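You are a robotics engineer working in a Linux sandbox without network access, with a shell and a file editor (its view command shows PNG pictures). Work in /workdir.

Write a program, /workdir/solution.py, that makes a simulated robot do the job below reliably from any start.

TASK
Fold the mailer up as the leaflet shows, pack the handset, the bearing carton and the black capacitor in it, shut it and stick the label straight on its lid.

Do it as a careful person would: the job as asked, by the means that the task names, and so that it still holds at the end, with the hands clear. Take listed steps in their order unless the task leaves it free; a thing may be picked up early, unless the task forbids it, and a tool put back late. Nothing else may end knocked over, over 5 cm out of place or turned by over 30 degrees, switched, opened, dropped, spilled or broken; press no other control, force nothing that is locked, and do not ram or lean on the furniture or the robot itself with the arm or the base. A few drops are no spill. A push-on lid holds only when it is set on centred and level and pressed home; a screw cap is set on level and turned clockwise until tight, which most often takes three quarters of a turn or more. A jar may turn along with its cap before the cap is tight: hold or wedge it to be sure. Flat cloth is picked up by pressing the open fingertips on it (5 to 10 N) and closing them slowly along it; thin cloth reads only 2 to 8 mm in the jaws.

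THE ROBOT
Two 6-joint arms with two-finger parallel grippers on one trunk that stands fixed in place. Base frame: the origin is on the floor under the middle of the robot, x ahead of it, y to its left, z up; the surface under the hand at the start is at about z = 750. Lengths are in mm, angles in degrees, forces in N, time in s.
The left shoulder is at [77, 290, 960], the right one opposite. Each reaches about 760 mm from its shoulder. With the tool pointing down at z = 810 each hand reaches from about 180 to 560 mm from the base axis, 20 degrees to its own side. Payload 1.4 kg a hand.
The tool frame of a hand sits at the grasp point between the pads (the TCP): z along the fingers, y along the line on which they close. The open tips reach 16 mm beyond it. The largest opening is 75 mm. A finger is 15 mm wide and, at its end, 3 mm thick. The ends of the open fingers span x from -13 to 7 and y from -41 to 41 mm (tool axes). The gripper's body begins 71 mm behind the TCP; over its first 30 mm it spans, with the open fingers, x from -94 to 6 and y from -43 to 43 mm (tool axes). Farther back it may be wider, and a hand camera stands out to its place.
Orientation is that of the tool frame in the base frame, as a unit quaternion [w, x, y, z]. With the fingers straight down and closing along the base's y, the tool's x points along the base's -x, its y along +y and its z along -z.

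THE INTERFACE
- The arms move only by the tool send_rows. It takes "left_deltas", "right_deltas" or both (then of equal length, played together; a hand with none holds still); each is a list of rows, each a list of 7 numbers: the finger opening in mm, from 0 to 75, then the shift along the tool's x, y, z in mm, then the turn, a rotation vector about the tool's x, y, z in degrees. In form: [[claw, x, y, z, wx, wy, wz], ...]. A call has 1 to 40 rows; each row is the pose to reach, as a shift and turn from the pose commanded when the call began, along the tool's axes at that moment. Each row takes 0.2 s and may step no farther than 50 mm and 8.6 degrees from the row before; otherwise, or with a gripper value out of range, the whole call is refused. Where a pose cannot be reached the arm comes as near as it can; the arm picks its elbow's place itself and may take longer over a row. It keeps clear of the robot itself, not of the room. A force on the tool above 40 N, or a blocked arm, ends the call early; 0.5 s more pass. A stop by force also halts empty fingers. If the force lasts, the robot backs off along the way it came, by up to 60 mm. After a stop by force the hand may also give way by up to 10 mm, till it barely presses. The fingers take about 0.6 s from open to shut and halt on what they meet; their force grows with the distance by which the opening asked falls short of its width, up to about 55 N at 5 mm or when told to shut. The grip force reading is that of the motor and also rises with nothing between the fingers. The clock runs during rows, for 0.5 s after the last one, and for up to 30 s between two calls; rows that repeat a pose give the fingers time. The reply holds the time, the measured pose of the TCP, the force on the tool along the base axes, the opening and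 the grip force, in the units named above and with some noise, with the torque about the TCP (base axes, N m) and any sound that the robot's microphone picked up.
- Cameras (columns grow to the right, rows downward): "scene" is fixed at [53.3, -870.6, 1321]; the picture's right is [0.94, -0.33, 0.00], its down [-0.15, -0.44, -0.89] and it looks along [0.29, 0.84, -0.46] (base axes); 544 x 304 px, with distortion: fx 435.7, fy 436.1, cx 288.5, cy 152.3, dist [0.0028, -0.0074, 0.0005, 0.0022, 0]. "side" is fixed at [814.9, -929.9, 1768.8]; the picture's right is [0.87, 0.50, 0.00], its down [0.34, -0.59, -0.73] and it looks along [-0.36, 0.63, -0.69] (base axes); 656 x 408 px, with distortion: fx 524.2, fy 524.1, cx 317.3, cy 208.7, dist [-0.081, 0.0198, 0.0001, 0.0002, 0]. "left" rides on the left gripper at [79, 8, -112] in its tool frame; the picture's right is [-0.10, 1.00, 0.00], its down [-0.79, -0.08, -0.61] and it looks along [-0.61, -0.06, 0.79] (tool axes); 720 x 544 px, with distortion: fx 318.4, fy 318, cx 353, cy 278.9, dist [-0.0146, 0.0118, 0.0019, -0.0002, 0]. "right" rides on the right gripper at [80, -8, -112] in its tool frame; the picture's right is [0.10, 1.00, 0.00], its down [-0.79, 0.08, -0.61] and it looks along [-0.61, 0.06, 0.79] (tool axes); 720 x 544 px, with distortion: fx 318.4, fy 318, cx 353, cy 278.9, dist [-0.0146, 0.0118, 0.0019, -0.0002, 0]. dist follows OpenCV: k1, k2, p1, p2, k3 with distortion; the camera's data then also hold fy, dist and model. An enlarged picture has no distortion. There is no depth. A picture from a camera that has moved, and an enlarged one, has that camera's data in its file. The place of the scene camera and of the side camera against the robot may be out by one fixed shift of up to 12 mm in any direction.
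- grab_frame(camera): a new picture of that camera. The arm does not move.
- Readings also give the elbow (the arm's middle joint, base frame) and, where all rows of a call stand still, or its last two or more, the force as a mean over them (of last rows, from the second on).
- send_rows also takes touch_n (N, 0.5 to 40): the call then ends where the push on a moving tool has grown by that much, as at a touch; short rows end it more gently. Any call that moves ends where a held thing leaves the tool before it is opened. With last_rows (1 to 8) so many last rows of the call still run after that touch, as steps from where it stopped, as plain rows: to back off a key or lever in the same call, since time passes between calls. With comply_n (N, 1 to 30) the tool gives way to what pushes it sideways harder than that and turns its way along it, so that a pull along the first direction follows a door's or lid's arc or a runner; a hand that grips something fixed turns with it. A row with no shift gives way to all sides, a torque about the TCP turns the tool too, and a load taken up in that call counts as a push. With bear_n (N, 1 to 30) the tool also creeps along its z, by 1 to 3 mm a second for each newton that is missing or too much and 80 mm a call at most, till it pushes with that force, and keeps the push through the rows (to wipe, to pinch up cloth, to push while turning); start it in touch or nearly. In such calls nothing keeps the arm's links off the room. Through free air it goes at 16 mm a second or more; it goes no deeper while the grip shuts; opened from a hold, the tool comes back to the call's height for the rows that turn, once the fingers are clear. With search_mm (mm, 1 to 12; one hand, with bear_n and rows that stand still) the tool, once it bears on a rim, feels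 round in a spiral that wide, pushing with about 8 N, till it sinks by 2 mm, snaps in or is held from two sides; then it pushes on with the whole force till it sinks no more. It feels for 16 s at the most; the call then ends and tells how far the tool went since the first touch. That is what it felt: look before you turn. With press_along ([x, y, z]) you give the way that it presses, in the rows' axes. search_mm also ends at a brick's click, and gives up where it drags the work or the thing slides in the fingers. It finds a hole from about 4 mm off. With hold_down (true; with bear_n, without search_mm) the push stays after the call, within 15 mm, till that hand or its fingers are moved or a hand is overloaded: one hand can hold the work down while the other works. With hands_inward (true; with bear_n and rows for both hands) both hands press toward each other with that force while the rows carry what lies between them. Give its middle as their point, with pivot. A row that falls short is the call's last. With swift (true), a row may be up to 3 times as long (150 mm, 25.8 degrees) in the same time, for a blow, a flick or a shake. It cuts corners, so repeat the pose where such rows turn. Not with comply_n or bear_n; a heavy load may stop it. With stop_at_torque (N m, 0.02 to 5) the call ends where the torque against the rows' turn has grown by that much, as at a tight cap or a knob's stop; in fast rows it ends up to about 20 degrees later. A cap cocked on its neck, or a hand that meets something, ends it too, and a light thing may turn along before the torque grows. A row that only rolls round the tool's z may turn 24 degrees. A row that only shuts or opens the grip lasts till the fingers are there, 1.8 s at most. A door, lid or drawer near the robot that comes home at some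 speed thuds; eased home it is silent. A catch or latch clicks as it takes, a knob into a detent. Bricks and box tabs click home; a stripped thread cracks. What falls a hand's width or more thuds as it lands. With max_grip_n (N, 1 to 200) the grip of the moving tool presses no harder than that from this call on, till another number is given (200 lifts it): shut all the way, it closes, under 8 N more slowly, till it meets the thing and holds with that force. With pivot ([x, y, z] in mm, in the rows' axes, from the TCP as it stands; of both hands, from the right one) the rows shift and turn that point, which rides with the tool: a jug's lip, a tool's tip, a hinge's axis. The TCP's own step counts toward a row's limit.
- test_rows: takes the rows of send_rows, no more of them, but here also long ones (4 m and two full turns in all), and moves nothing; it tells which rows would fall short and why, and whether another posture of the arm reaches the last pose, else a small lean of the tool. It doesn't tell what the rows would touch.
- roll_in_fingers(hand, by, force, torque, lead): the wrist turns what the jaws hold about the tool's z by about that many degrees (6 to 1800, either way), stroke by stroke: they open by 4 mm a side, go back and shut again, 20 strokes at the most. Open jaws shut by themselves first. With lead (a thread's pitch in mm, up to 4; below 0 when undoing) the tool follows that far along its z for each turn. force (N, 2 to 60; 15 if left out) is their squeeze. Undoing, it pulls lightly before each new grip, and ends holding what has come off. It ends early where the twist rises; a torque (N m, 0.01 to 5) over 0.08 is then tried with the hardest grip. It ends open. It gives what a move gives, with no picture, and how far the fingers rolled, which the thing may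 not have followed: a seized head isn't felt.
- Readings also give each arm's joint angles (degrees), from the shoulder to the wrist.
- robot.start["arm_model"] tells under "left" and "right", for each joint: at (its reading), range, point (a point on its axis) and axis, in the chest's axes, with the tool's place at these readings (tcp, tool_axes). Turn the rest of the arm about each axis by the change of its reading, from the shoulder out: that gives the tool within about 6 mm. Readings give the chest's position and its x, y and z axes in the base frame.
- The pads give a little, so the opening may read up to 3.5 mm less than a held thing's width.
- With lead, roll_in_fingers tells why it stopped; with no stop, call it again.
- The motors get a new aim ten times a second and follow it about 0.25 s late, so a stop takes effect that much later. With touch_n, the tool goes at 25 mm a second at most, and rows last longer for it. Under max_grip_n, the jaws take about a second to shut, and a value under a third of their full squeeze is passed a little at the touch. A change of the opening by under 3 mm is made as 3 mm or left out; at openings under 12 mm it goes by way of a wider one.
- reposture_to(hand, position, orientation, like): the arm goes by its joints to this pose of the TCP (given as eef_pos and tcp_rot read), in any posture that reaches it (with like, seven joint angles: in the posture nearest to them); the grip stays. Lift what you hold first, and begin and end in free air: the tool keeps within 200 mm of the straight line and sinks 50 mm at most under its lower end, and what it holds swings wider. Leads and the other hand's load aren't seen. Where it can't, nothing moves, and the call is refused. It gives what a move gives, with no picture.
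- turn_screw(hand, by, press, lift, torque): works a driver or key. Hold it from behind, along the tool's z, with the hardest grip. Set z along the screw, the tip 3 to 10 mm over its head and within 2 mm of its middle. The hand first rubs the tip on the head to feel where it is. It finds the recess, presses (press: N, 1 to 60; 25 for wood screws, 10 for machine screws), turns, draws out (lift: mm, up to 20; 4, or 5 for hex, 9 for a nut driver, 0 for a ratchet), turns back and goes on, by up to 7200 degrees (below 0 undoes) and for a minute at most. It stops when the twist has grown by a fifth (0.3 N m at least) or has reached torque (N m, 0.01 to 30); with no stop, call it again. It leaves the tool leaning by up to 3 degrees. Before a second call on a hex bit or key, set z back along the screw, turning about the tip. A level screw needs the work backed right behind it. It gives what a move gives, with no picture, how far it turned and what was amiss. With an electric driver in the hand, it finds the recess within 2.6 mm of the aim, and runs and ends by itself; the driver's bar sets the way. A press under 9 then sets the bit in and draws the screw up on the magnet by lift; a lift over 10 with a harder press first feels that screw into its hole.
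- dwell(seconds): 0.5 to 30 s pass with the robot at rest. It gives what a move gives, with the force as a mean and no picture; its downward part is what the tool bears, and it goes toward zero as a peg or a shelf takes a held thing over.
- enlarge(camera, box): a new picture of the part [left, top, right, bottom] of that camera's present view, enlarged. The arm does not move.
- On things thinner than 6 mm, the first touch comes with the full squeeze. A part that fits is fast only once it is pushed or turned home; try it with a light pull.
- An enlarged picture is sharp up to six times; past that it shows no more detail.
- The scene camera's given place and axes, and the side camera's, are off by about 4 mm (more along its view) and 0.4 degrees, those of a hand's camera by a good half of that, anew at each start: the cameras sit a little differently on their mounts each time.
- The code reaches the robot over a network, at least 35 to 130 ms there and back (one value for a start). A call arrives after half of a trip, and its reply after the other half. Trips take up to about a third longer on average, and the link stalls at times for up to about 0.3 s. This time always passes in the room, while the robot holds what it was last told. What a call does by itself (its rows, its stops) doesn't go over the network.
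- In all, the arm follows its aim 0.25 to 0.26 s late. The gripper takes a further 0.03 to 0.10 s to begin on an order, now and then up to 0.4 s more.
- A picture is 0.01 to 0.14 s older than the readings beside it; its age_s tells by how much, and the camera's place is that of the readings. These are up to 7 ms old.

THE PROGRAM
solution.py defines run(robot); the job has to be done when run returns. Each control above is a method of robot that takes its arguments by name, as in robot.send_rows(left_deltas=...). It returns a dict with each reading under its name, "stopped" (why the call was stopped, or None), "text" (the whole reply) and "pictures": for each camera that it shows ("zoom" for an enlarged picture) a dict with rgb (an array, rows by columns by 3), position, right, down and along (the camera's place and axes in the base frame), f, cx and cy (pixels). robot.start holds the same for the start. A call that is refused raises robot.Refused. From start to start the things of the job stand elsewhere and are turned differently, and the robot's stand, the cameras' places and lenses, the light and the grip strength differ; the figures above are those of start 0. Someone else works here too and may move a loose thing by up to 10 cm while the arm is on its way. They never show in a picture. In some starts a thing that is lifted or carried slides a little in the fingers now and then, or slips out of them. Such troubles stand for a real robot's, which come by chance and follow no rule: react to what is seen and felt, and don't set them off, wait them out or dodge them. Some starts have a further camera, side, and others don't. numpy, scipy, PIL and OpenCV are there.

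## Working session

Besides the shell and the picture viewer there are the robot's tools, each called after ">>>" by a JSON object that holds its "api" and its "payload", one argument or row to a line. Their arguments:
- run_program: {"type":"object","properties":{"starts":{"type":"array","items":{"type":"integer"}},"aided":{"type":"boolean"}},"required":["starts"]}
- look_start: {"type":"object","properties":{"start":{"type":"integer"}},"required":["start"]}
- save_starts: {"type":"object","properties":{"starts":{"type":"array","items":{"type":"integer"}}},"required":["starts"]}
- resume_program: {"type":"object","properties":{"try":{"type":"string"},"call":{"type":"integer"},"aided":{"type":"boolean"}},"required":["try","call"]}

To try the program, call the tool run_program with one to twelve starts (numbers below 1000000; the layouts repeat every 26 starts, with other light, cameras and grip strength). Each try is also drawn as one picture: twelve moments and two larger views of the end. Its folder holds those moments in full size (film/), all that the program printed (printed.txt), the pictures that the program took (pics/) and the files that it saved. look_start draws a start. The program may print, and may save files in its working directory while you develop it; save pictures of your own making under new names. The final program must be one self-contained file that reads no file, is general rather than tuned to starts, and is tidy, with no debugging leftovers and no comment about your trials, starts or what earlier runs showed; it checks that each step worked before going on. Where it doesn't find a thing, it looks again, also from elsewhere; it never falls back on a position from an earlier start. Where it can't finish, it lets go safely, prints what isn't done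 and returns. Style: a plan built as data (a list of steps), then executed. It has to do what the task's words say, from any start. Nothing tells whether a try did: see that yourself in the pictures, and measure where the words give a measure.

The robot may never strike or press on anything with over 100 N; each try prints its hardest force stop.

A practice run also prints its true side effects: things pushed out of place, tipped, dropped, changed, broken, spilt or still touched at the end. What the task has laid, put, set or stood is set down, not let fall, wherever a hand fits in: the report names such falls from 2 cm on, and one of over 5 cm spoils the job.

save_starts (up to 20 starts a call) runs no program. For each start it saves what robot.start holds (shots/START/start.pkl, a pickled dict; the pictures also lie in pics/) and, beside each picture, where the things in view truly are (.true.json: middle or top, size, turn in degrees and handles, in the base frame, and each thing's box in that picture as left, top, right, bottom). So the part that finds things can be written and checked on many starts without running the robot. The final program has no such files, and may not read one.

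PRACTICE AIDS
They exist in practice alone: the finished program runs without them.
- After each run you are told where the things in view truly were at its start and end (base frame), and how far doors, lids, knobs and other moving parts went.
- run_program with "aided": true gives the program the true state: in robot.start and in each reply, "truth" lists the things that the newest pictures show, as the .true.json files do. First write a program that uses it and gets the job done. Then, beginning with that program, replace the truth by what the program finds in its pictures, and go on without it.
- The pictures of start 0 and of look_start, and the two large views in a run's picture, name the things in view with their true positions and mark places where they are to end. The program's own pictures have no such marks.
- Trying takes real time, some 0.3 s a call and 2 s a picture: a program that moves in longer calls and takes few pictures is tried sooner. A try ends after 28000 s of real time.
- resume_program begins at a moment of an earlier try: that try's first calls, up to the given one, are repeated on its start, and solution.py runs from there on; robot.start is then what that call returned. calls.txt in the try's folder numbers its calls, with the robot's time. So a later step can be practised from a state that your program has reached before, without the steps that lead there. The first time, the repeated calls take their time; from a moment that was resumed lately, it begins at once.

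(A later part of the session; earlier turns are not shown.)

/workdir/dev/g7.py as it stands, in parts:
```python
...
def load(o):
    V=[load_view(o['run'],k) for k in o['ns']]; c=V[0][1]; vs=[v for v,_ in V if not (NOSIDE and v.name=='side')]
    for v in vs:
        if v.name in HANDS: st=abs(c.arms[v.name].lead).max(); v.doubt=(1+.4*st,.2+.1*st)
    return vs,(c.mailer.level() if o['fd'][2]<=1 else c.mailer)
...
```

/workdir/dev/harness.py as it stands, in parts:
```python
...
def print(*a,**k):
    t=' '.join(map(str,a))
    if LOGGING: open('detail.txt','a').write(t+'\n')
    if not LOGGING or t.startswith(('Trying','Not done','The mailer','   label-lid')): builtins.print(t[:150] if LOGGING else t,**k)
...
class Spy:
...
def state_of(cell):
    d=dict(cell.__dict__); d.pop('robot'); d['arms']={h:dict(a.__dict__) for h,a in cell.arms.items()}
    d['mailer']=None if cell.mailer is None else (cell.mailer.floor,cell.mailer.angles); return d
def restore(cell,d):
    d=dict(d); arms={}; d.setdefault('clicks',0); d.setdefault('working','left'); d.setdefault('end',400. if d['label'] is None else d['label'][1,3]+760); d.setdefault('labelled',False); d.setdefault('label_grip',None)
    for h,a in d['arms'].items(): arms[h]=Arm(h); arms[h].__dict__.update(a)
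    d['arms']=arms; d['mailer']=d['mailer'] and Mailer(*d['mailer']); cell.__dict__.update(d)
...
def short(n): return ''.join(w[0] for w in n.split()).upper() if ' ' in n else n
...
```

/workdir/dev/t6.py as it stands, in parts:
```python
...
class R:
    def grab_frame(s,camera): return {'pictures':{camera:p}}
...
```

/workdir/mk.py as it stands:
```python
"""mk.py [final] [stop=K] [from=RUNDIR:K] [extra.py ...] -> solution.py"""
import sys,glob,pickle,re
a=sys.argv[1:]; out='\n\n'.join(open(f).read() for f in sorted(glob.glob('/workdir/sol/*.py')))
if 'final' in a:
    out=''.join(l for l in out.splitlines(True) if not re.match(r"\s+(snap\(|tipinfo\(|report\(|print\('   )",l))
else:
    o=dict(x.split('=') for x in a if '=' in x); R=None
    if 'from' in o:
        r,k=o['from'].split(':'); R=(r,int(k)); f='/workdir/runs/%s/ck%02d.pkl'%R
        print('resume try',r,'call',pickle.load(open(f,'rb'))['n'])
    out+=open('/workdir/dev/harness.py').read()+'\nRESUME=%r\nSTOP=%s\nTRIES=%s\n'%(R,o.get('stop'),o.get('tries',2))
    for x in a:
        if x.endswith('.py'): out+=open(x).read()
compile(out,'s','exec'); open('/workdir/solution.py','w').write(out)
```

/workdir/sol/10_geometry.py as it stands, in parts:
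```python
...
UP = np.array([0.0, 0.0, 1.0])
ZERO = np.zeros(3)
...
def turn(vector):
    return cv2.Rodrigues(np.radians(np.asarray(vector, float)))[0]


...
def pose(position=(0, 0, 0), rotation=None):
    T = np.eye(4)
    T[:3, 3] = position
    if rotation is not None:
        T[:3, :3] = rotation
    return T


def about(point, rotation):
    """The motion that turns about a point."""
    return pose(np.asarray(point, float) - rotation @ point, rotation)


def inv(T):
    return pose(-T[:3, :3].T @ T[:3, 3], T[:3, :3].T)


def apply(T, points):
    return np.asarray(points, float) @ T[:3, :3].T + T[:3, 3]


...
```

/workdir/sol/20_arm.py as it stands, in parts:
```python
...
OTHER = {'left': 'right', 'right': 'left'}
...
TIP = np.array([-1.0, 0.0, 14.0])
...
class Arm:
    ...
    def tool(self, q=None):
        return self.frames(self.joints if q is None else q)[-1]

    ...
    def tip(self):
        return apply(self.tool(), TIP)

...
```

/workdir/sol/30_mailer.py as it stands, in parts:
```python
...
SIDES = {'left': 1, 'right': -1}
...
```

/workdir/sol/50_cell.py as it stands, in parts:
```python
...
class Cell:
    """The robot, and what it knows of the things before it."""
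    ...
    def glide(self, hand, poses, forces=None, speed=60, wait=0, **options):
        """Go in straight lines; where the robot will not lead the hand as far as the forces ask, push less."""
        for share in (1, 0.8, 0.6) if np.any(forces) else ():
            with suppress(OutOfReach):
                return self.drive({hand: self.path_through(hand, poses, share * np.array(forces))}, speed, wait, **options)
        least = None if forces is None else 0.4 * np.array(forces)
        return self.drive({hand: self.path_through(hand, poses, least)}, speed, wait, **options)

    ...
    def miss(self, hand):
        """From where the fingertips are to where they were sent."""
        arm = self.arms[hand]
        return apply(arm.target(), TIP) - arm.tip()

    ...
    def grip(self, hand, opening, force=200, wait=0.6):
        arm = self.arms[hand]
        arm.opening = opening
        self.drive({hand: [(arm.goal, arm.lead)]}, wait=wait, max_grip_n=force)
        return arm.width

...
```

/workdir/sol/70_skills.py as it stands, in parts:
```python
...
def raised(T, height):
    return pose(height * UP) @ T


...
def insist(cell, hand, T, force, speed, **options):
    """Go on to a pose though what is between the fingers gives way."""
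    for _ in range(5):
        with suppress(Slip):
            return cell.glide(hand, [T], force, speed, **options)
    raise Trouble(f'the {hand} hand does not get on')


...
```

```bash
cd /workdir && cat dev/e25.py | cut -c1-220; diff <(sed -n '/^def roll_poses/,/^def lift_flap/p;/^def roll_side/,/^# ---/p' runs/081_start10/solution.py) <(sed -n '/^def roll_poses/,/^def lift_flap/p;/^def roll_side/,/^# ---/p' runs/082_start10/solution.py); python3 - <<'E'
import glob,re
rows=[]
for d in sorted(glob.glob('/workdir/runs/08[0-7]_start*')):
    try: L=open(d+'/detail.txt').read().split('\n')
    except: continue
    seen=set()
    for i,l in enumerate(L):
        if 'squeezed]' in l:
            side='L' if ' l tip' in L[i+1] else 'R'
            if side in seen: continue
            seen.add(side)
            g=lambda l,k:(re.search(k+r' -?\d+/(-?\d+|\?)',l) or [0,'?'])[1]
            j=next(k for k in range(i,len(L)) if 'slid]' in L[k])
            click=any('click, click' in x for x in L[i:j])
            print(d[-12:].lstrip('/s'),side,'T',g(l,side+'T'),'->',g(L[j],side+'T'),'front',g(l,'front'),'back',g(l,'back'),'FE',g(l,side+'FE'),'BE',g(l,side+'BE'),'click' if click else '-----',re.search(r'\[ ?-?\d.*\] w',L[i+1][12:])[0][:70])
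E
```

```text
import sys; sys.path.insert(0,'/workdir/dev')
from ed import sub
sub("""        stay = np.where(np.eye(len(options)), 0, np.inf)
""","")
sub("""                ways = total[:, None] + (stay if change is None or k < steady else change)
                choices.append(ways.argmin(0))
                total = ways.min(0)
""","""                if change is None or k < steady:
                    choices.append(range(len(options)))
                else:
                    ways = total[:, None] + change
                    choices.append(ways.argmin(0))
                    total = ways.min(0)
""")
sub("""        if cell.mailer.angles['back'] < UPRIGHT - 8:""","""        if 'back' in lineage(panel) and cell.mailer.angles['back'] < UPRIGHT - 8:""")
sub("""for x in (77, 77, 68)], 88, UPRIGHT""","""for x in (77, 77, 68)], 92, UPRIGHT""")
sub("""    if cell.mailer.angles['back'] > 81:""","""    if cell.mailer.angles['back'] > 84:""")
sub("""    cell.mailer = cell.mailer.folded({'back': 86})""","""    cell.mailer = cell.mailer.folded({'back': 88})""")
sub("""    if cell.pinches('left'):
        states, poses = back_swing(cell, cell.mailer, FIRST_BEND, overfold(90))
""","""    if cell.pinches('left'):
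        states, poses = first_way(lambda end: back_swing(cell, cell.mailer, FIRST_BEND, end), BACK_BENDS)
""")
sub("""        states, (_, _, *poses) = back_swing(cell, cell.mailer, cell.mailer.angles['back'], overfold(90), 50)
""","""        states, (_, _, *poses) = first_way(lambda end: back_swing(cell, cell.mailer, cell.mailer.angles['back'], end, 50), BACK_BENDS)
""")
sub("""FIRST_BEND = 64
""","""FIRST_BEND = 64
BACK_BENDS = (160, 156, 152)
""")
sub("""cell.mailer.angles), FIRST_BEND, overfold(92))""","""cell.mailer.angles), FIRST_BEND, BACK_BENDS[1])""")
sub("""FLAP_END = 212
""","""ROLL_AGAIN = ((100, 54, -4), (118, 46, 0), *ROLL[-2:])
FLAP_END = 212
""")
sub('''def rolled_in(cell, side):
    angles = cell.mailer.angles
    return angles[f'{side} outer'] > 83 and angles[f'{side} top'] + angles[f'{side} inner'] > 164
''','''def curl_of(mailer, side):
    return mailer.angles[f'{side} outer'], mailer.angles[f'{side} top'] + mailer.angles[f'{side} inner']


def rolled_in(cell, side):
    return np.greater(curl_of(cell.mailer, side), (83, 164)).all()


def curl_forces(states, side):
    return np.array([state.poses[f'{side} inner'][:3, 2] * (1 + state.angles[f'{side} inner'] / 14) for state in states])
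''')
sub('''def roll_poses(cell, side):''','''def roll_poses(cell, side, steps):''')
sub("""for inner, _, _ in ROLL] + [curled(box, side, 90, 180)]""","""for inner, _, _ in steps] + [curled(box, side, 90, 180)]""")
sub("""        R = box.floor[:3, :3] @ rx(-s * ROLL[k][2] if k < len(ROLL) else 0) @ aim(0, lean, 0)
        if k == len(ROLL):""","""        R = box.floor[:3, :3] @ rx(-s * steps[k][2] if k < len(steps) else 0) @ aim(0, lean, 0)
        if k == len(steps):""")
sub("""s * ROLL[k][1] / 2, 0))""","""s * steps[k][1] / 2, 0))""")
sub("""[opening for _, opening, _ in ROLL] + [10], forces=[ZERO] * len(ROLL) + [-20 * UP])""","""[opening for _, opening, _ in steps] + [10], forces=[ZERO] * len(steps) + [-20 * UP])""")
s=open('/workdir/sol/80_fold.py').read()
i=s.index('def roll_side(')
s=s[:i]+'''def curl_flap(cell, side, follow, ending):
    """Get a fingertip under a side flap, tilting the box while the flap lies low, and push the flap upright."""
    holder, box, (outer, inner) = OTHER[side], cell.mailer, curl_of(cell.mailer, side)
    steps = CURL if outer < 18 else [(0, min(outer, 70), inner)] + [step for step in CURL if step[1] > min(outer, 70) + 6]
    states = [tilted(curled(box, side, *angles), side, lift) for lift, *angles in steps]
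    lowered, forces = sum(lift > 0 for lift, _, _ in steps), curl_forces(states, side)
    scale = lift_flap(cell, side, follow) / CURL[0][0] if lowered else 0
    poses = sweep_poses(cell, side, f'{side} inner', (0, 191 * SIDES[side]), states, forces, ending=ending[:3, :3])
    cell.travel(side, poses[0], 0)
    cell.glide(side, poses[1:3])
    if lowered:
        lowering = [follow(tilted(box, side, scale * lift)) for lift, _, _ in CURL[1:lowered + 1]]
        cell.drive({side: cell.path_through(side, poses[3:lowered + 3], forces[1:lowered + 1]),
                    holder: cell.path_through(holder, lowering)}, 40)
        cell.glide(holder, [follow(box)], -PIN_FORCE * UP)
    cell.glide(side, poses[lowered + 3:], forces[lowered + 1:])
    cell.arms[side].opening = 13


def raise_sprung_wall(cell, side, straddle):
    """Straddle a rolled wall that has sprung open, as it lies, and swing it upright."""
    point, axis = cell.mailer.hinge(f'{side} outer')
    poses = [about(point, turn(axis * (angle - 90))) @ straddle for angle in spaced(curl_of(cell.mailer, side)[0] - 6, 90, 12)]
    cell.travel(side, backed(poses[0], 50), ROLL_AGAIN[0][1])
    cell.glide(side, poses[:1])
    cell.glide(side, poses[1:], -2 * SIDES[side] * cell.mailer.floor[:3, 1], 40)


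def roll_side(cell, side):
    """Raise the side wall, roll its inner wall in over the ears and squeeze it home."""
    holder, box = OTHER[side], cell.mailer
    follow, steps = holding(cell, holder, 'front', True), ROLL if curl_of(box, side)[1] < 60 else ROLL_AGAIN
    rolled, rolls = roll_poses(cell, side, steps)
    if steps is ROLL:
        curl_flap(cell, side, follow, rolls[0])
    else:
        raise_sprung_wall(cell, side, rolls[0])
    drift = pose((cell.arms[holder].tip() - apply(follow(box), TIP)) * (1, 1, 0))
    forces = curl_forces(rolled, side) - 2.5 * SIDES[side] * box.floor[:3, 1]
    for k, (inner, opening, _) in enumerate(steps):
        cell.mailer = rolled[k].moved(drift)
        snap(cell, 'rolling', ()) if k == 0 else 0; tipinfo(cell, side)
        insist(cell, side, drift @ rolls[k], forces[k] if inner < 120 else -3 * UP, 40, opening=opening)
    cell.glide(holder, [cell.arms[holder].tool()], -2 * UP)
    cell.mailer = rolled[-1].moved(drift)
    seat_tabs(cell, side, drift @ rolls[-1])
    let_go(cell, side, 30, 75)
    watch(cell, side)
    cell.look(HANDS, {f'{side} outer': 3, f'{side} inner': 8, 'back': 2, 'lid': 3}, HELD_DOWN)
'''
open('/workdir/sol/80_fold.py','w').write(s)
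1c1
< def roll_poses(cell, side):
---
> def roll_poses(cell, side, steps):
4c4
<     states = [curled(box, side, 90, inner) for inner, _, _ in ROLL] + [curled(box, side, 90, 180)]
---
>     states = [curled(box, side, 90, inner) for inner, _, _ in steps] + [curled(box, side, 90, 180)]
8,9c8,9
<         R = box.floor[:3, :3] @ rx(-s * ROLL[k][2] if k < len(ROLL) else 0) @ aim(0, lean, 0)
<         if k == len(ROLL):
---
>         R = box.floor[:3, :3] @ rx(-s * steps[k][2] if k < len(steps) else 0) @ aim(0, lean, 0)
>         if k == len(steps):
12c12
<         return touch @ pose((0, s * ROLL[k][1] / 2, 0))
---
>         return touch @ pose((0, s * steps[k][1] / 2, 0))
15c15
<                                [opening for _, opening, _ in ROLL] + [10], forces=[ZERO] * len(ROLL) + [-20 * UP])
---
>                                [opening for _, opening, _ in steps] + [10], forces=[ZERO] * len(steps) + [-20 * UP])
38,53c38,45
<     """Tilt the box to get a finger under the flap, curl the flap in over the ears and squeeze it home."""
<     holder, s, box, panel = OTHER[side], SIDES[side], cell.mailer, f'{side} inner'
<     follow, inward = holding(cell, holder, 'front', True), -s * box.floor[:3, 1]
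<     resistance = lambda states: np.array([state.poses[panel][:3, 2] * (1 + state.angles[panel] / 14) for state in states])
<     rolled, rolls = roll_poses(cell, side)
<     states = [tilted(curled(box, side, outer, inner), side, lift) for lift, outer, inner in CURL]
<     lowered, forces = sum(lift > 0 for lift, _, _ in CURL), resistance(states)
<     scale = lift_flap(cell, side, follow) / CURL[0][0]
<     lowering = [follow(tilted(box, side, scale * lift)) for lift, _, _ in CURL[1:lowered + 1]]
<     poses = sweep_poses(cell, side, panel, (0, 191 * s), states, forces, ending=rolls[0][:3, :3])
<     cell.travel(side, poses[0], 0)
<     cell.glide(side, poses[1:3])
<     cell.drive({side: cell.path_through(side, poses[3:lowered + 3], forces[1:lowered + 1]),
<                 holder: cell.path_through(holder, lowering)}, 40)
<     cell.glide(holder, [follow(box)], -PIN_FORCE * UP)
<     cell.glide(side, poses[lowered + 3:], forces[lowered + 1:])
---
>     """Raise the side wall, roll its inner wall in over the ears and squeeze it home."""
>     holder, box = OTHER[side], cell.mailer
>     follow, steps = holding(cell, holder, 'front', True), ROLL if curl_of(box, side)[1] < 60 else ROLL_AGAIN
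>     rolled, rolls = roll_poses(cell, side, steps)
>     if steps is ROLL:
>         curl_flap(cell, side, follow, rolls[0])
>     else:
>         raise_sprung_wall(cell, side, rolls[0])
55,59c47,50
<     cell.mailer = states[-1].moved(drift)
<     snap(cell, 'upright', ()); tipinfo(cell, side)
<     forces = resistance(rolled) + 2.5 * inward
<     cell.arms[side].opening = 13
<     for k, (inner, opening, _) in enumerate(ROLL):
---
>     forces = curl_forces(rolled, side) - 2.5 * SIDES[side] * box.floor[:3, 1]
>     for k, (inner, opening, _) in enumerate(steps):
>         cell.mailer = rolled[k].moved(drift)
>         snap(cell, 'rolling', ()) if k == 0 else 0; tipinfo(cell, side)
080_start10 L T 72 -> 75 front 90 back 83 FE 90 BE 90 ----- [-1.3 76.5 24.4] miss [1.4 7.  2.6] F [ 1.4 -3.7 -0.7] w
080_start18 L T 27 -> 30 front 90 back 72 FE 90 BE 90 ----- [-1.4 75.3 42.1] miss [  0.9   8.2 -16.3] F [-0.8 -1.   6.7] w
080_start2 L T 27 -> 22 front 87 back 66 FE 98 BE 90 ----- [ 1.4 73.1 43.9] miss [ -1.2  10.2 -17. ] F [-5.5  0.3  9.9] w
081_start0 L T 74 -> 87 front 89 back 84 FE 90 BE 90 ----- [-2.1 84.5 23.5] miss [ 2.  -0.9  3.5] F [ 1.6 -0.9 -2.4] w
081_start0 R T 77 -> 88 front 89 back ? FE 90 BE 90 click [ -2.1 -83.5  24.1] miss [ 2.  -0.1  2.9] F [ 1.4  0.6 -1.4] w
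081_start1 L T 76 -> 88 front 89 back 85 FE 90 BE 90 click [-2.3 85.4 25.4] miss [ 2.2 -1.9  1.6] F [ 0.   0.5 -1.7] w
081_start1 R T 77 -> 88 front 89 back ? FE 90 BE 90 click [ -1.5 -82.5  25.2] miss [ 1.4 -1.1  1.9] F [ 0.9  1.1 -1.8] w
081_start10 L T 68 -> 69 front 90 back 82 FE 90 BE 90 ----- [-1.6 83.8 23.1] miss [ 1.5 -0.2  3.9] F [ 1.2 -1.7 -2.2] w
081_start11 L T 74 -> 88 front 88 back 85 FE 90 BE 90 click [-2.8 83.9 25.5] miss [ 2.7 -0.3  1.6] F [ 1.8 -0.4  0.1] w
081_start11 R T 74 -> 88 front 89 back ? FE 90 BE 90 click [ -1.4 -83.2  24.7] miss [ 1.4 -0.4  2.4] F [ 1.8  2.5 -1.4] w
081_start12 L T 74 -> 88 front 90 back 84 FE 90 BE 90 click [-1.7 84.1 25.2] miss [ 1.6 -0.6  1.8] F [-0.4 -1.1 -2. ] w
081_start12 R T 79 -> 88 front 90 back ? FE 90 BE 90 click [ -2.6 -84.2  23.9] miss [2.5 0.7 3.2] F [ 1.1  1.9 -1.7] w
081_start13 L T 72 -> 87 front 88 back 84 FE 90 BE 90 ----- [-0.9 84.6 24.9] miss [ 0.8 -1.   2.1] F [ 1.1 -1.8 -1.1] w
081_start13 R T 77 -> 88 front 89 back ? FE 90 BE 90 click [ -1.7 -83.6  25.2] miss [ 1.6 -0.   1.9] F [ 0.4  0.3 -1.6] w
081_start19 L T 70 -> 72 front 90 back 83 FE 90 BE 90 ----- [-3.1 84.6 22.1] miss [ 3.  -1.1  4.9] F [ 2.  -1.7 -1.5] w
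081_start21 L T 76 -> 86 front 90 back 84 FE 90 BE 90 ----- [-2.2 84.  24.1] miss [2.2 0.  3. ] F [ 1.4 -1.5  0.8] w
081_start21 R T 76 -> 88 front 89 back ? FE 90 BE 90 click [ -0.4 -83.4  24.6] miss [ 0.3 -0.2  2.5] F [ 1.5  1.9 -1.4] w
081_start22 L T 67 -> 69 front 89 back 82 FE 90 BE 90 ----- [-1.9 84.  22.7] miss [ 1.8 -0.4  4.4] F [ 1.5 -2.7 -1.7] w
081_start5 L T 78 -> 88 front 90 back 84 FE 90 BE 90 click [-2.4 83.5 23.6] miss [2.3 0.1 3.5] F [ 0.1 -0.6 -2.3] w
081_start5 R T 77 -> 88 front 89 back ? FE 90 BE 90 click [ -1.6 -82.7  26.2] miss [ 1.5 -0.9  0.9] F [ 2.4  2.  -0.8] w
081_start9 L T 74 -> 88 front 88 back 84 FE 90 BE 90 click [-2.7 83.5 24.7] miss [2.6 0.2 2.4] F [ 0.5 -1.4 -1.5] w
081_start9 R T 72 -> 88 front 88 back ? FE 90 BE 90 click [ -2.1 -84.7  25.3] miss [2.1 1.1 1.7] F [-0.1  1.4 -1.2] w
082_start10 L T 71 -> 80 front 91 back 85 FE 90 BE 90 ----- [-1.1 83.5 23.4] miss [1.  0.1 3.6] F [ 0.4 -1.8 -2. ] w
082_start10 R T 76 -> 88 front 89 back ? FE 90 BE 90 click [ -1.5 -83.3  24.9] miss [ 1.4 -0.3  2.2] F [ 0.4  1.4 -1.4] w
082_start11 L T 74 -> 89 front 89 back ? FE 90 BE 90 click [-2.  83.2 25.1] miss [1.9 0.3 1.9] F [ 0.4 -1.4 -1.7] w
082_start11 R T 73 -> 88 front 89 back ? FE 90 BE 90 click [ -0.  -83.4  25.1] miss [-0.1 -0.2  1.9] F [ 1.   1.2 -0.8] w
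082_start12 L T 77 -> 89 front 89 back 86 FE 90 BE 90 click [-1.3 85.1 24.3] miss [ 1.2 -1.5  2.8] F [-0.2 -1.2 -0.9] w
082_start12 R T 74 -> 88 front 90 back ? FE 90 BE 90 click [ -2.7 -73.7  26.5] miss [ 2.6 -9.8  0.5] F [-1.7  2.6  1.2] w
082_start19 L T 74 -> 88 front 90 back 86 FE 90 BE 90 click [-1.6 85.4 25.3] miss [ 1.4 -1.9  1.8] F [ 0.8 -1.1 -0.9] w
082_start19 R T 77 -> 88 front 90 back ? FE 90 BE 90 click [ -2.  -83.1  24.6] miss [ 1.9 -0.5  2.5] F [-0.4  0.5 -0.5] w
082_start21 L T 74 -> 88 front 90 back 86 FE 90 BE 90 click [-1.5 84.  25.4] miss [ 1.5 -0.2  1.6] F [ 0.  -0.8 -0.7] w
082_start21 R T 74 -> 88 front 90 back ? FE 90 BE 90 click [ -0.8 -84.1  25.5] miss [0.7 0.5 1.6] F [ 1.5  2.2 -1. ] w
082_start22 L T 77 -> 88 front 89 back 86 FE 90 BE 90 click [-1.8 84.6 24.2] miss [ 1.7 -1.   2.9] F [-0.8 -0.5 -1.7] w
082_start22 R T 77 -> 88 front 89 back ? FE 90 BE 90 click [ -1.3 -83.5  24.1] miss [ 1.2 -0.1  2.9] F [ 1.   1.2 -1.3] w
082_start28 L T 77 -> 88 front 89 back 86 FE 90 BE 90 click [-1.8 84.5 25.5] miss [ 1.7 -0.8  1.5] F [-1.  -0.1  0.1] w
082_start28 R T 78 -> 89 front 89 back ? FE 90 BE 90 click [ -0.6 -83.6  24.5] miss [ 0.6 -0.   2.5] F [ 1.8  2.4 -1.1] w
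082_start29 L T 74 -> 88 front 89 back ? FE 90 BE 90 click [-2.8 83.7 25.2] miss [ 2.8 -0.1  1.9] F [ 1.6 -2.6 -1.1] w
082_start29 R T 75 -> 88 front 89 back ? FE 90 BE 90 click [ -0.9 -83.9  25. ] miss [0.8 0.3 2.1] F [ 1.5  0.3 -1.5] w
082_start32 L T 73 -> 89 front 90 back 85 FE 90 BE 90 click [-2.9 84.  25. ] miss [ 2.8 -0.3  2.1] F [ 0.6 -0.1  0.8] w
082_start32 R T 72 -> 88 front 89 back ? FE 90 BE 90 click [ -0.8 -83.1  23.5] miss [ 0.7 -0.5  3.5] F [ 1.   1.2 -0.9] w
082_start33 L T 77 -> 88 front 89 back ? FE 90 BE 90 click [-1.5 82.5 24.5] miss [1.4 1.  2.6] F [-0.2  0.5 -0.2] w
082_start33 R T 75 -> 88 front 91 back ? FE 90 BE 90 click [ -0.  -75.9  29.3] miss [-0.2 -7.6 -2.2] F [-0.5  2.   0.3] w
082_start49 L T 72 -> 88 front 89 back ? FE 90 BE 90 click [-0.7 84.3 25.6] miss [ 0.6 -0.7  1.4] F [ 2.2 -2.5 -0.3] w
082_start49 R T 72 -> 88 front 89 back ? FE 90 BE 90 click [ -1.3 -82.2  24.1] miss [ 1.2 -1.4  2.9] F [ 1.5  1.7 -2.1] w
082_start50 L T 79 -> 89 front 90 back 86 FE 90 BE 90 click [-1.3 84.1 25.6] miss [ 1.2 -0.6  1.5] F [ 0.6 -1.3 -1.6] w
082_start50 R T 78 -> 89 front 89 back ? FE 90 BE 90 click [ -1.1 -82.   25.7] miss [ 1.  -1.6  1.4] F [ 1.   1.8 -1.2] w
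087_start300 L T 69 -> 71 front 91 back 86 FE 90 BE 90 ----- [-2.4 85.4 23.2] miss [ 2.3 -1.9  3.8] F [ 1.2 -1.9 -1. ] w
087_start300 R T 73 -> 80 front 89 back ? FE 90 BE 90 ----- [ -1.8 -81.8  25.4] miss [ 1.8 -1.7  1.6] F [-0.7  2.2 -1.7] w
087_start303 L T 78 -> 88 front 89 back ? FE 90 BE 90 click [-1.6 84.6 24.6] miss [ 1.5 -1.   2.5] F [ 1.3 -1.2 -1.4] w
087_start303 R T 73 -> 88 front 89 back ? FE 90 BE 90 click [ -0.7 -84.   24.7] miss [0.6 0.4 2.3] F [ 0.4  1.3 -1.8] w
087_start313 L T 73 -> 88 front 89 back ? FE 90 BE 90 click [-0.9 84.9 25.1] miss [ 0.8 -1.3  2. ] F [-0.4 -0.1 -0.4] w
087_start313 R T 74 -> 88 front 90 back ? FE 90 BE 90 click [ -0.  -83.1  25.7] miss [-0.1 -0.5  1.3] F [ 1.6  2.2 -1.2] w
087_start317 L T 72 -> 89 front 88 back ? FE 90 BE 90 click [-1.7 84.6 25.3] miss [ 1.7 -0.9  1.8] F [-1.  -1.2 -1.5] w
087_start317 R T 72 -> 88 front 88 back ? FE 90 BE 90 click [ -1.3 -84.3  26.2] miss [1.2 0.8 0.8] F [ 1.3  0.3 -2.1] w
087_start320 L T 77 -> 88 front 89 back 86 FE 90 BE 90 click [-2.5 83.7 24.4] miss [ 2.4 -0.1  2.6] F [ 2.5 -1.6 -0.8] w
087_start320 R T 78 -> 88 front 89 back ? FE 90 BE 90 click [ -2.  -81.8  24.8] miss [ 1.9 -1.8  2.3] F [ 1.7  2.1 -1.3] w
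```

```bash
cd /workdir && cat > dev/s1.py <<'E'


def full(cell,tag):
    T={}
    for c in ('side','scene','right','left'):
        cell.robot.grab_frame(camera=c)
        for t in cell.robot.truth: T[t['name']]=t
    g=lambda n:T.get('mailer '+n,{}).get('now')
    builtins.print(tag,{short(n):g(n) for n in ('front wall','back wall','lid','left front ear','left back ear','left outer wall','left wall top','left inner wall')},'clicks',cell.clicks,'F',cell.arms['left'].force)
def seat_tabs(cell, hand, T):
    wanted = cell.clicks + 2
    full(cell,'before')
    for force,push in ((7,12.6),(15,25),(22,30),(30,33)):
        cell.arms[hand].opening = 0
        insist(cell, hand, T, ZERO, 20, wait=1.2, max_grip_n=15)
        T = T @ pose((0, -cell.miss(hand) @ T[:3, 1], 0))
        full(cell,'squeezed')
        insist(cell, hand, raised(T, -14), -push * UP, 15, wait=0.6, max_grip_n=force)
        full(cell,'slid %d'%force)
        cell.glide(hand, [cell.arms[hand].tool()], ZERO)
        if cell.clicks >= wanted:
            return
        cell.grip(hand, 16)
        cell.glide(hand, [raised(T, 4)])
    raise Stop_
class Stop_(BaseException): pass
_run=run
def run(robot):
    try: _run(robot)
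    except Stop_: pass
E
python3 mk.py from=087_start300:20 stop=21 tries=1 dev/s1.py
```

```text
resume try 087_start300 call 405
```

>>> {"api": "resume_program", "payload": {
  "try": "087_start300",
  "call": 405,
  "aided": true
}}

```text
start 300: the program ran to its end; ended at 507 s after 133 calls; force stops 1, the hardest at 41 N; side effects: none; picture: runs/088_start300/film.png
truly, at the start (base frame, mm): mailer middle [437.0, 10.0, 763.0], turned -90.0 degrees; handset middle [478.0, 259.0, 770.0], turned -87.0 degrees; mailer inside top [441.0, 10.0, 764.0], turned -90.0 degrees; bearing carton middle [455.0, 382.0, 770.0], turned 51.0 degrees; black capacitor middle [354.0, 382.0, 771.0], turned 125.0 degrees; label middle [477.0, -310.0, 837.0], turned -90.0 degrees; mailer right front ear middle [352.0, -98.0, 763.0], turned to -0.0 degrees (shut 90.0, open 0.0); mailer front wall middle [350.0, 10.0, 763.0], turned to 0.0 degrees (shut 90.0, open 0.0); mailer left front ear middle [352.0, 118.0, 763.0], turned to -0.0 degrees (shut 90.0, open 0.0); mailer left inner wall middle [437.0, 193.0, 763.0], turned to -0.0 degrees (shut 90.0, open 0.0); mailer left wall top middle [437.0, 160.0, 763.0], turned to -0.0 degrees (shut 90.0, open 0.0); mailer left outer wall middle [437.0, 127.0, 763.0], turned to 0.0 degrees (shut 90.0, open 0.0); mailer right outer wall middle [437.0, -107.0, 763.0], turned to 0.0 degrees (shut 90.0, open 0.0); mailer right wall top middle [437.0, -140.0, 763.0], turned to -0.0 degrees (shut 90.0, open 0.0); mailer right inner wall middle [437.0, -173.0, 763.0], turned to -0.0 degrees (shut 90.0, open 0.0); mailer left back ear middle [522.0, 118.0, 763.0], turned to 0.0 degrees (shut 90.0, open 0.0)
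truly, at the end (base frame, mm): mailer middle [404.0, -8.0, 763.0], turned -91.0 degrees; handset middle [385.0, 298.0, 770.0], turned -60.0 degrees; mailer inside top [408.0, -8.0, 764.0], turned -91.0 degrees; bearing carton middle [455.0, 382.0, 770.0], turned 51.0 degrees; black capacitor middle [354.0, 382.0, 771.0], turned 125.0 degrees; label middle [477.0, -310.0, 837.0], turned -90.0 degrees; mailer left lid wing middle [466.0, 91.0, 881.0], turned to 2.0 degrees (shut 90.0, open 0.0); mailer left wall top middle [406.0, 76.0, 826.0], turned to 76.6 degrees (shut 90.0, open 0.0); mailer right lid wing middle [462.0, -110.0, 881.0], turned to -1.2 degrees (shut 90.0, open 0.0); mailer right front ear middle [344.0, -114.0, 792.0], turned to -0.7 degrees (shut 90.0, open 0.0); mailer left front ear middle [374.0, 77.0, 793.0], turned to 89.5 degrees (shut 90.0, open 0.0); mailer left outer wall middle [406.0, 78.0, 794.0], turned to 89.7 degrees (shut 90.0, open 0.0); mailer left inner wall middle [406.0, 73.0, 796.0], turned to 102.6 degrees (shut 90.0, open 0.0); mailer tuck flap middle [461.0, -9.0, 962.0], turned to 0.5 degrees (shut 90.0, open 0.0); mailer left back ear middle [441.0, 75.0, 795.0], turned to 89.5 degrees (shut 90.0, open 0.0); mailer lid middle [464.0, -9.0, 880.0], turned to 8.1 degrees (shut 90.0, open 0.0)
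truly, parts that move: mailer right front ear turns from 90 (shut) to 0 (open) degrees: -0 at the start, -0.9 to 2.6 on the way, -0.7 at the end; mailer front wall turns from 90 (shut) to 0 (open) degrees: 0 at the start, -6.1 to 144.6 on the way, 88.6 at the end; mailer left front ear turns from 90 (shut) to 0 (open) degrees: -0 at the start, -7.6 to 152.3 on the way, 89.5 at the end; mailer left inner wall turns from 90 (shut) to 0 (open) degrees: -0 at the start, -0 to 116.1 on the way, 102.6 at the end; mailer left wall top turns from 90 (shut) to 0 (open) degrees: -0 at the start, -0 to 85.7 on the way, 76.6 at the end; mailer left outer wall turns from 90 (shut) to 0 (open) degrees: 0 at the start, -0.3 to 90.4 on the way, 89.7 at the end; mailer right outer wall turns from 90 (shut) to 0 (open) degrees: 0 at the start, 0 to 3.2 on the way, 0.1 at the end; mailer right wall top turns from 90 (shut) to 0 (open) degrees: -0 at the start, -0 to 2.9 on the way, 1.1 at the end
before {'FW': 91.3, 'BW': 85.4, 'lid': None, 'LFE': 89.5, 'LBE': 89.4, 'LOW': 88.9, 'LWT': 70.7, 'LIW': 91.7} clicks 0 F [-1.2  1.5  1.2]
squeezed {'FW': 91.3, 'BW': 85.4, 'lid': None, 'LFE': 89.6, 'LBE': 89.5, 'LOW': 89.9, 'LWT': 68.5, 'LIW': 111.6} clicks 0 F [ 2.  -2.5 -0.1]
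slid 7 {'FW': 91.3, 'BW': 85.4, 'lid': None, 'LFE': 89.5, 'LBE': 89.5, 'LOW': 89.9, 'LWT': 69.9, 'LIW': 110.3} clicks 0 F [-2.   0.7 11. ]
squeezed {'FW': 91.3, 'BW': 85.3, 'lid': None, 'LFE': 89.6, 'LBE': 89.6, 'LOW': 90.1, 'LWT': 63.9, 'LIW': 116.1} clicks 0 F [-1.5  0.5  2.5]
slid 15 {'FW': 91.3, 'BW': 85.3, 'lid': None, 'LFE': 89.5, 'LBE': 89.5, 'LOW': 89.8, 'LWT': 73.7, 'LIW': 106.5} clicks 0 F [-4.6  3.1 22.8]
squeezed {'FW': 91.3, 'BW': 85.2, 'lid': None, 'LFE': 89.6, 'LBE': 89.6, 'LOW': 90.0, 'LWT': 64.4, 'LIW': 115.6} clicks 0 F [0.  0.1 4.2]
slid 22 {'FW': 91.3, 'BW': 85.2, 'lid': None, 'LFE': 89.5, 'LBE': 89.5, 'LOW': 89.8, 'LWT': 73.5, 'LIW': 106.8} clicks 0 F [-3.8  2.2 27. ]
squeezed {'FW': 91.3, 'BW': 85.2, 'lid': None, 'LFE': 89.6, 'LBE': 89.6, 'LOW': 90.1, 'LWT': 63.9, 'LIW': 116.1} clicks 0 F [ 0.4 -1.   4.4]
Trying to fold the left ears in and roll the left wall over them: stopped in row 40 (left hand): the force on the tool passed its limit at 41 N (the r
   label-lid [  18.3 -300.7  -43. ] yaw 1 tilt 0
```

```bash
cd /workdir && cat > dev/s2.py <<'E'


def tw(cell,hand,tag):
    cell.robot.grab_frame(camera=OTHER[hand]); T={t['name']:t for t in cell.robot.truth}
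    g=lambda n:T.get('mailer %s %s'%(hand,n),{}).get('now'); a=cell.arms[hand]
    builtins.print(tag,g('outer wall'),g('wall top'),g('inner wall'),'clk',cell.clicks,'Fz %.0f w %.1f'%(a.force[2],a.width),apply(inv(cell.mailer.floor),a.tip()))
def seat_tabs(cell, hand, T):
    pickle.dump(dict(state=state_of(cell),n=cell.robot.n,hand=hand,T=T),open('seat.pkl','wb')); builtins.print('seat at',cell.robot.n)
    trial(cell,hand,T)
    raise Stop_
def leant(cell,hand,T,lean):
    return about(apply(T,TIP),turn(cell.mailer.floor[:3,0]*SIDES[hand]*lean))@T
def trial(cell,hand,T):
    pass
class Stop_(BaseException): pass
SEAT=None
_run=run
def run(robot):
    try:
        if SEAT:
            ck=pickle.load(open('/workdir/runs/%s/seat.pkl'%SEAT,'rb'))
            cell=Cell.__new__(Cell); restore(cell,ck['state']); cell.robot=Spy(robot,ck['n']); trial(cell,ck['hand'],ck['T'])
        else: _run(robot)
    except Stop_: pass
E
cat > dev/s3.py <<'E'
def trial(cell,hand,T):
    tw(cell,hand,'before')
    cell.arms[hand].opening = 0
    insist(cell, hand, raised(T,6), ZERO, 20, wait=1.8, max_grip_n=7)
    tw(cell,hand,'shut 7')
    for d in (0,-5,-10,-14):
        insist(cell, hand, raised(T, d), -10 * UP, 15, wait=0.2, max_grip_n=7)
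        tw(cell,hand,' down %d'%d)
E
python3 mk.py from=087_start300:20 stop=21 tries=1 dev/s2.py dev/s3.py
```

```text
resume try 087_start300 call 405
```

>>> {"api": "resume_program", "payload": {
  "try": "087_start300",
  "call": 405,
  "aided": true
}}

```text
start 300: the program ran to its end; ended at 439 s after 52 calls; force stops 0; side effects: post box is still touched; post box front is still touched; post box left side is still touched; post box left inner is still touched; picture: runs/089_start300/film.png
truly, at the start (base frame, mm): mailer middle [437.0, 10.0, 763.0], turned -90.0 degrees; handset middle [478.0, 259.0, 770.0], turned -87.0 degrees; mailer inside top [441.0, 10.0, 764.0], turned -90.0 degrees; bearing carton middle [455.0, 382.0, 770.0], turned 51.0 degrees; black capacitor middle [354.0, 382.0, 771.0], turned 125.0 degrees; label middle [477.0, -310.0, 837.0], turned -90.0 degrees; mailer right front ear middle [352.0, -98.0, 763.0], turned to -0.0 degrees (shut 90.0, open 0.0); mailer front wall middle [350.0, 10.0, 763.0], turned to 0.0 degrees (shut 90.0, open 0.0); mailer left front ear middle [352.0, 118.0, 763.0], turned to -0.0 degrees (shut 90.0, open 0.0); mailer left inner wall middle [437.0, 193.0, 763.0], turned to -0.0 degrees (shut 90.0, open 0.0); mailer left wall top middle [437.0, 160.0, 763.0], turned to -0.0 degrees (shut 90.0, open 0.0); mailer left outer wall middle [437.0, 127.0, 763.0], turned to 0.0 degrees (shut 90.0, open 0.0); mailer right outer wall middle [437.0, -107.0, 763.0], turned to 0.0 degrees (shut 90.0, open 0.0); mailer right wall top middle [437.0, -140.0, 763.0], turned to -0.0 degrees (shut 90.0, open 0.0); mailer right inner wall middle [437.0, -173.0, 763.0], turned to -0.0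 degrees (shut 90.0, open 0.0); mailer left back ear middle [522.0, 118.0, 763.0], turned to 0.0 degrees (shut 90.0, open 0.0)
truly, at the end (base frame, mm): mailer middle [401.0, -6.0, 763.0], turned -91.0 degrees; handset middle [385.0, 298.0, 770.0], turned -60.0 degrees; mailer inside top [405.0, -7.0, 764.0], turned -91.0 degrees; bearing carton middle [455.0, 382.0, 770.0], turned 51.0 degrees; black capacitor middle [354.0, 382.0, 771.0], turned 125.0 degrees; label middle [477.0, -310.0, 837.0], turned -90.0 degrees; mailer left outer wall middle [402.0, 79.0, 794.0], turned to 90.0 degrees (shut 90.0, open 0.0); mailer left inner wall middle [402.0, 75.0, 796.0], turned to 109.4 degrees (shut 90.0, open 0.0); mailer left front ear middle [372.0, 78.0, 792.0], turned to 89.6 degrees (shut 90.0, open 0.0); mailer left wall top middle [402.0, 77.0, 826.0], turned to 70.7 degrees (shut 90.0, open 0.0); mailer left back ear middle [436.0, 77.0, 794.0], turned to 89.5 degrees (shut 90.0, open 0.0); mailer front wall middle [346.0, -6.0, 794.0], turned to 91.3 degrees (shut 90.0, open 0.0); mailer right front ear middle [344.0, -114.0, 792.0], turned to -0.6 degrees (shut 90.0, open 0.0); mailer right outer wall middle [399.0, -123.0, 763.0], turned to 0.6 degrees (shut 90.0, open 0.0); mailer back wall middle [459.0, -7.0, 794.0], turned to 85.4 degrees (shut 90.0, open 0.0); mailer right wall top middle [399.0, -157.0, 764.0], turned to 1.2 degrees (shut 90.0, open 0.0)
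truly, parts that move: mailer right front ear turns from 90 (shut) to 0 (open) degrees: -0 at the start, -0.8 to -0 on the way, -0.6 at the end; mailer front wall turns from 90 (shut) to 0 (open) degrees: 0 at the start, 0 to 91.8 on the way, 91.3 at the end; mailer left front ear turns from 90 (shut) to 0 (open) degrees: -0 at the start, -0 to 89.9 on the way, 89.6 at the end; mailer left inner wall turns from 90 (shut) to 0 (open) degrees: -0 at the start, -0 to 109.8 on the way, 109.4 at the end; mailer left wall top turns from 90 (shut) to 0 (open) degrees: -0 at the start, -0 to 70.8 on the way, 70.7 at the end; mailer left outer wall turns from 90 (shut) to 0 (open) degrees: 0 at the start, 0 to 90.4 on the way, 90 at the end; mailer right outer wall turns from 90 (shut) to 0 (open) degrees: 0 at the start, 0 to 1.9 on the way, 0.6 at the end; mailer right wall top turns from 90 (shut) to 0 (open) degrees: -0 at the start, -0 to 2.6 on the way, 1.2 at the end
seat at 441
before 89.9 70.8 90.9 clk 0 Fz 1 w 22.1 [-3.1 76.2 24. ]
shut 7 89.9 70.3 109.8 clk 0 Fz -2 w 6.2 [-3.6 85.7 26.9]
 down 0 89.9 70.4 109.8 clk 0 Fz 10 w 6.2 [-3.9 86.1 21.7]
 down -5 90.0 70.7 109.5 clk 0 Fz 9 w 6.2 [-2.9 86.  16.8]
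 down -10 90.0 70.8 109.4 clk 0 Fz 10 w 6.2 [-2.5 86.2 13.8]
 down -14 90.0 70.7 109.4 clk 0 Fz 10 w 6.2 [-1.8 85.9  8.8]
```

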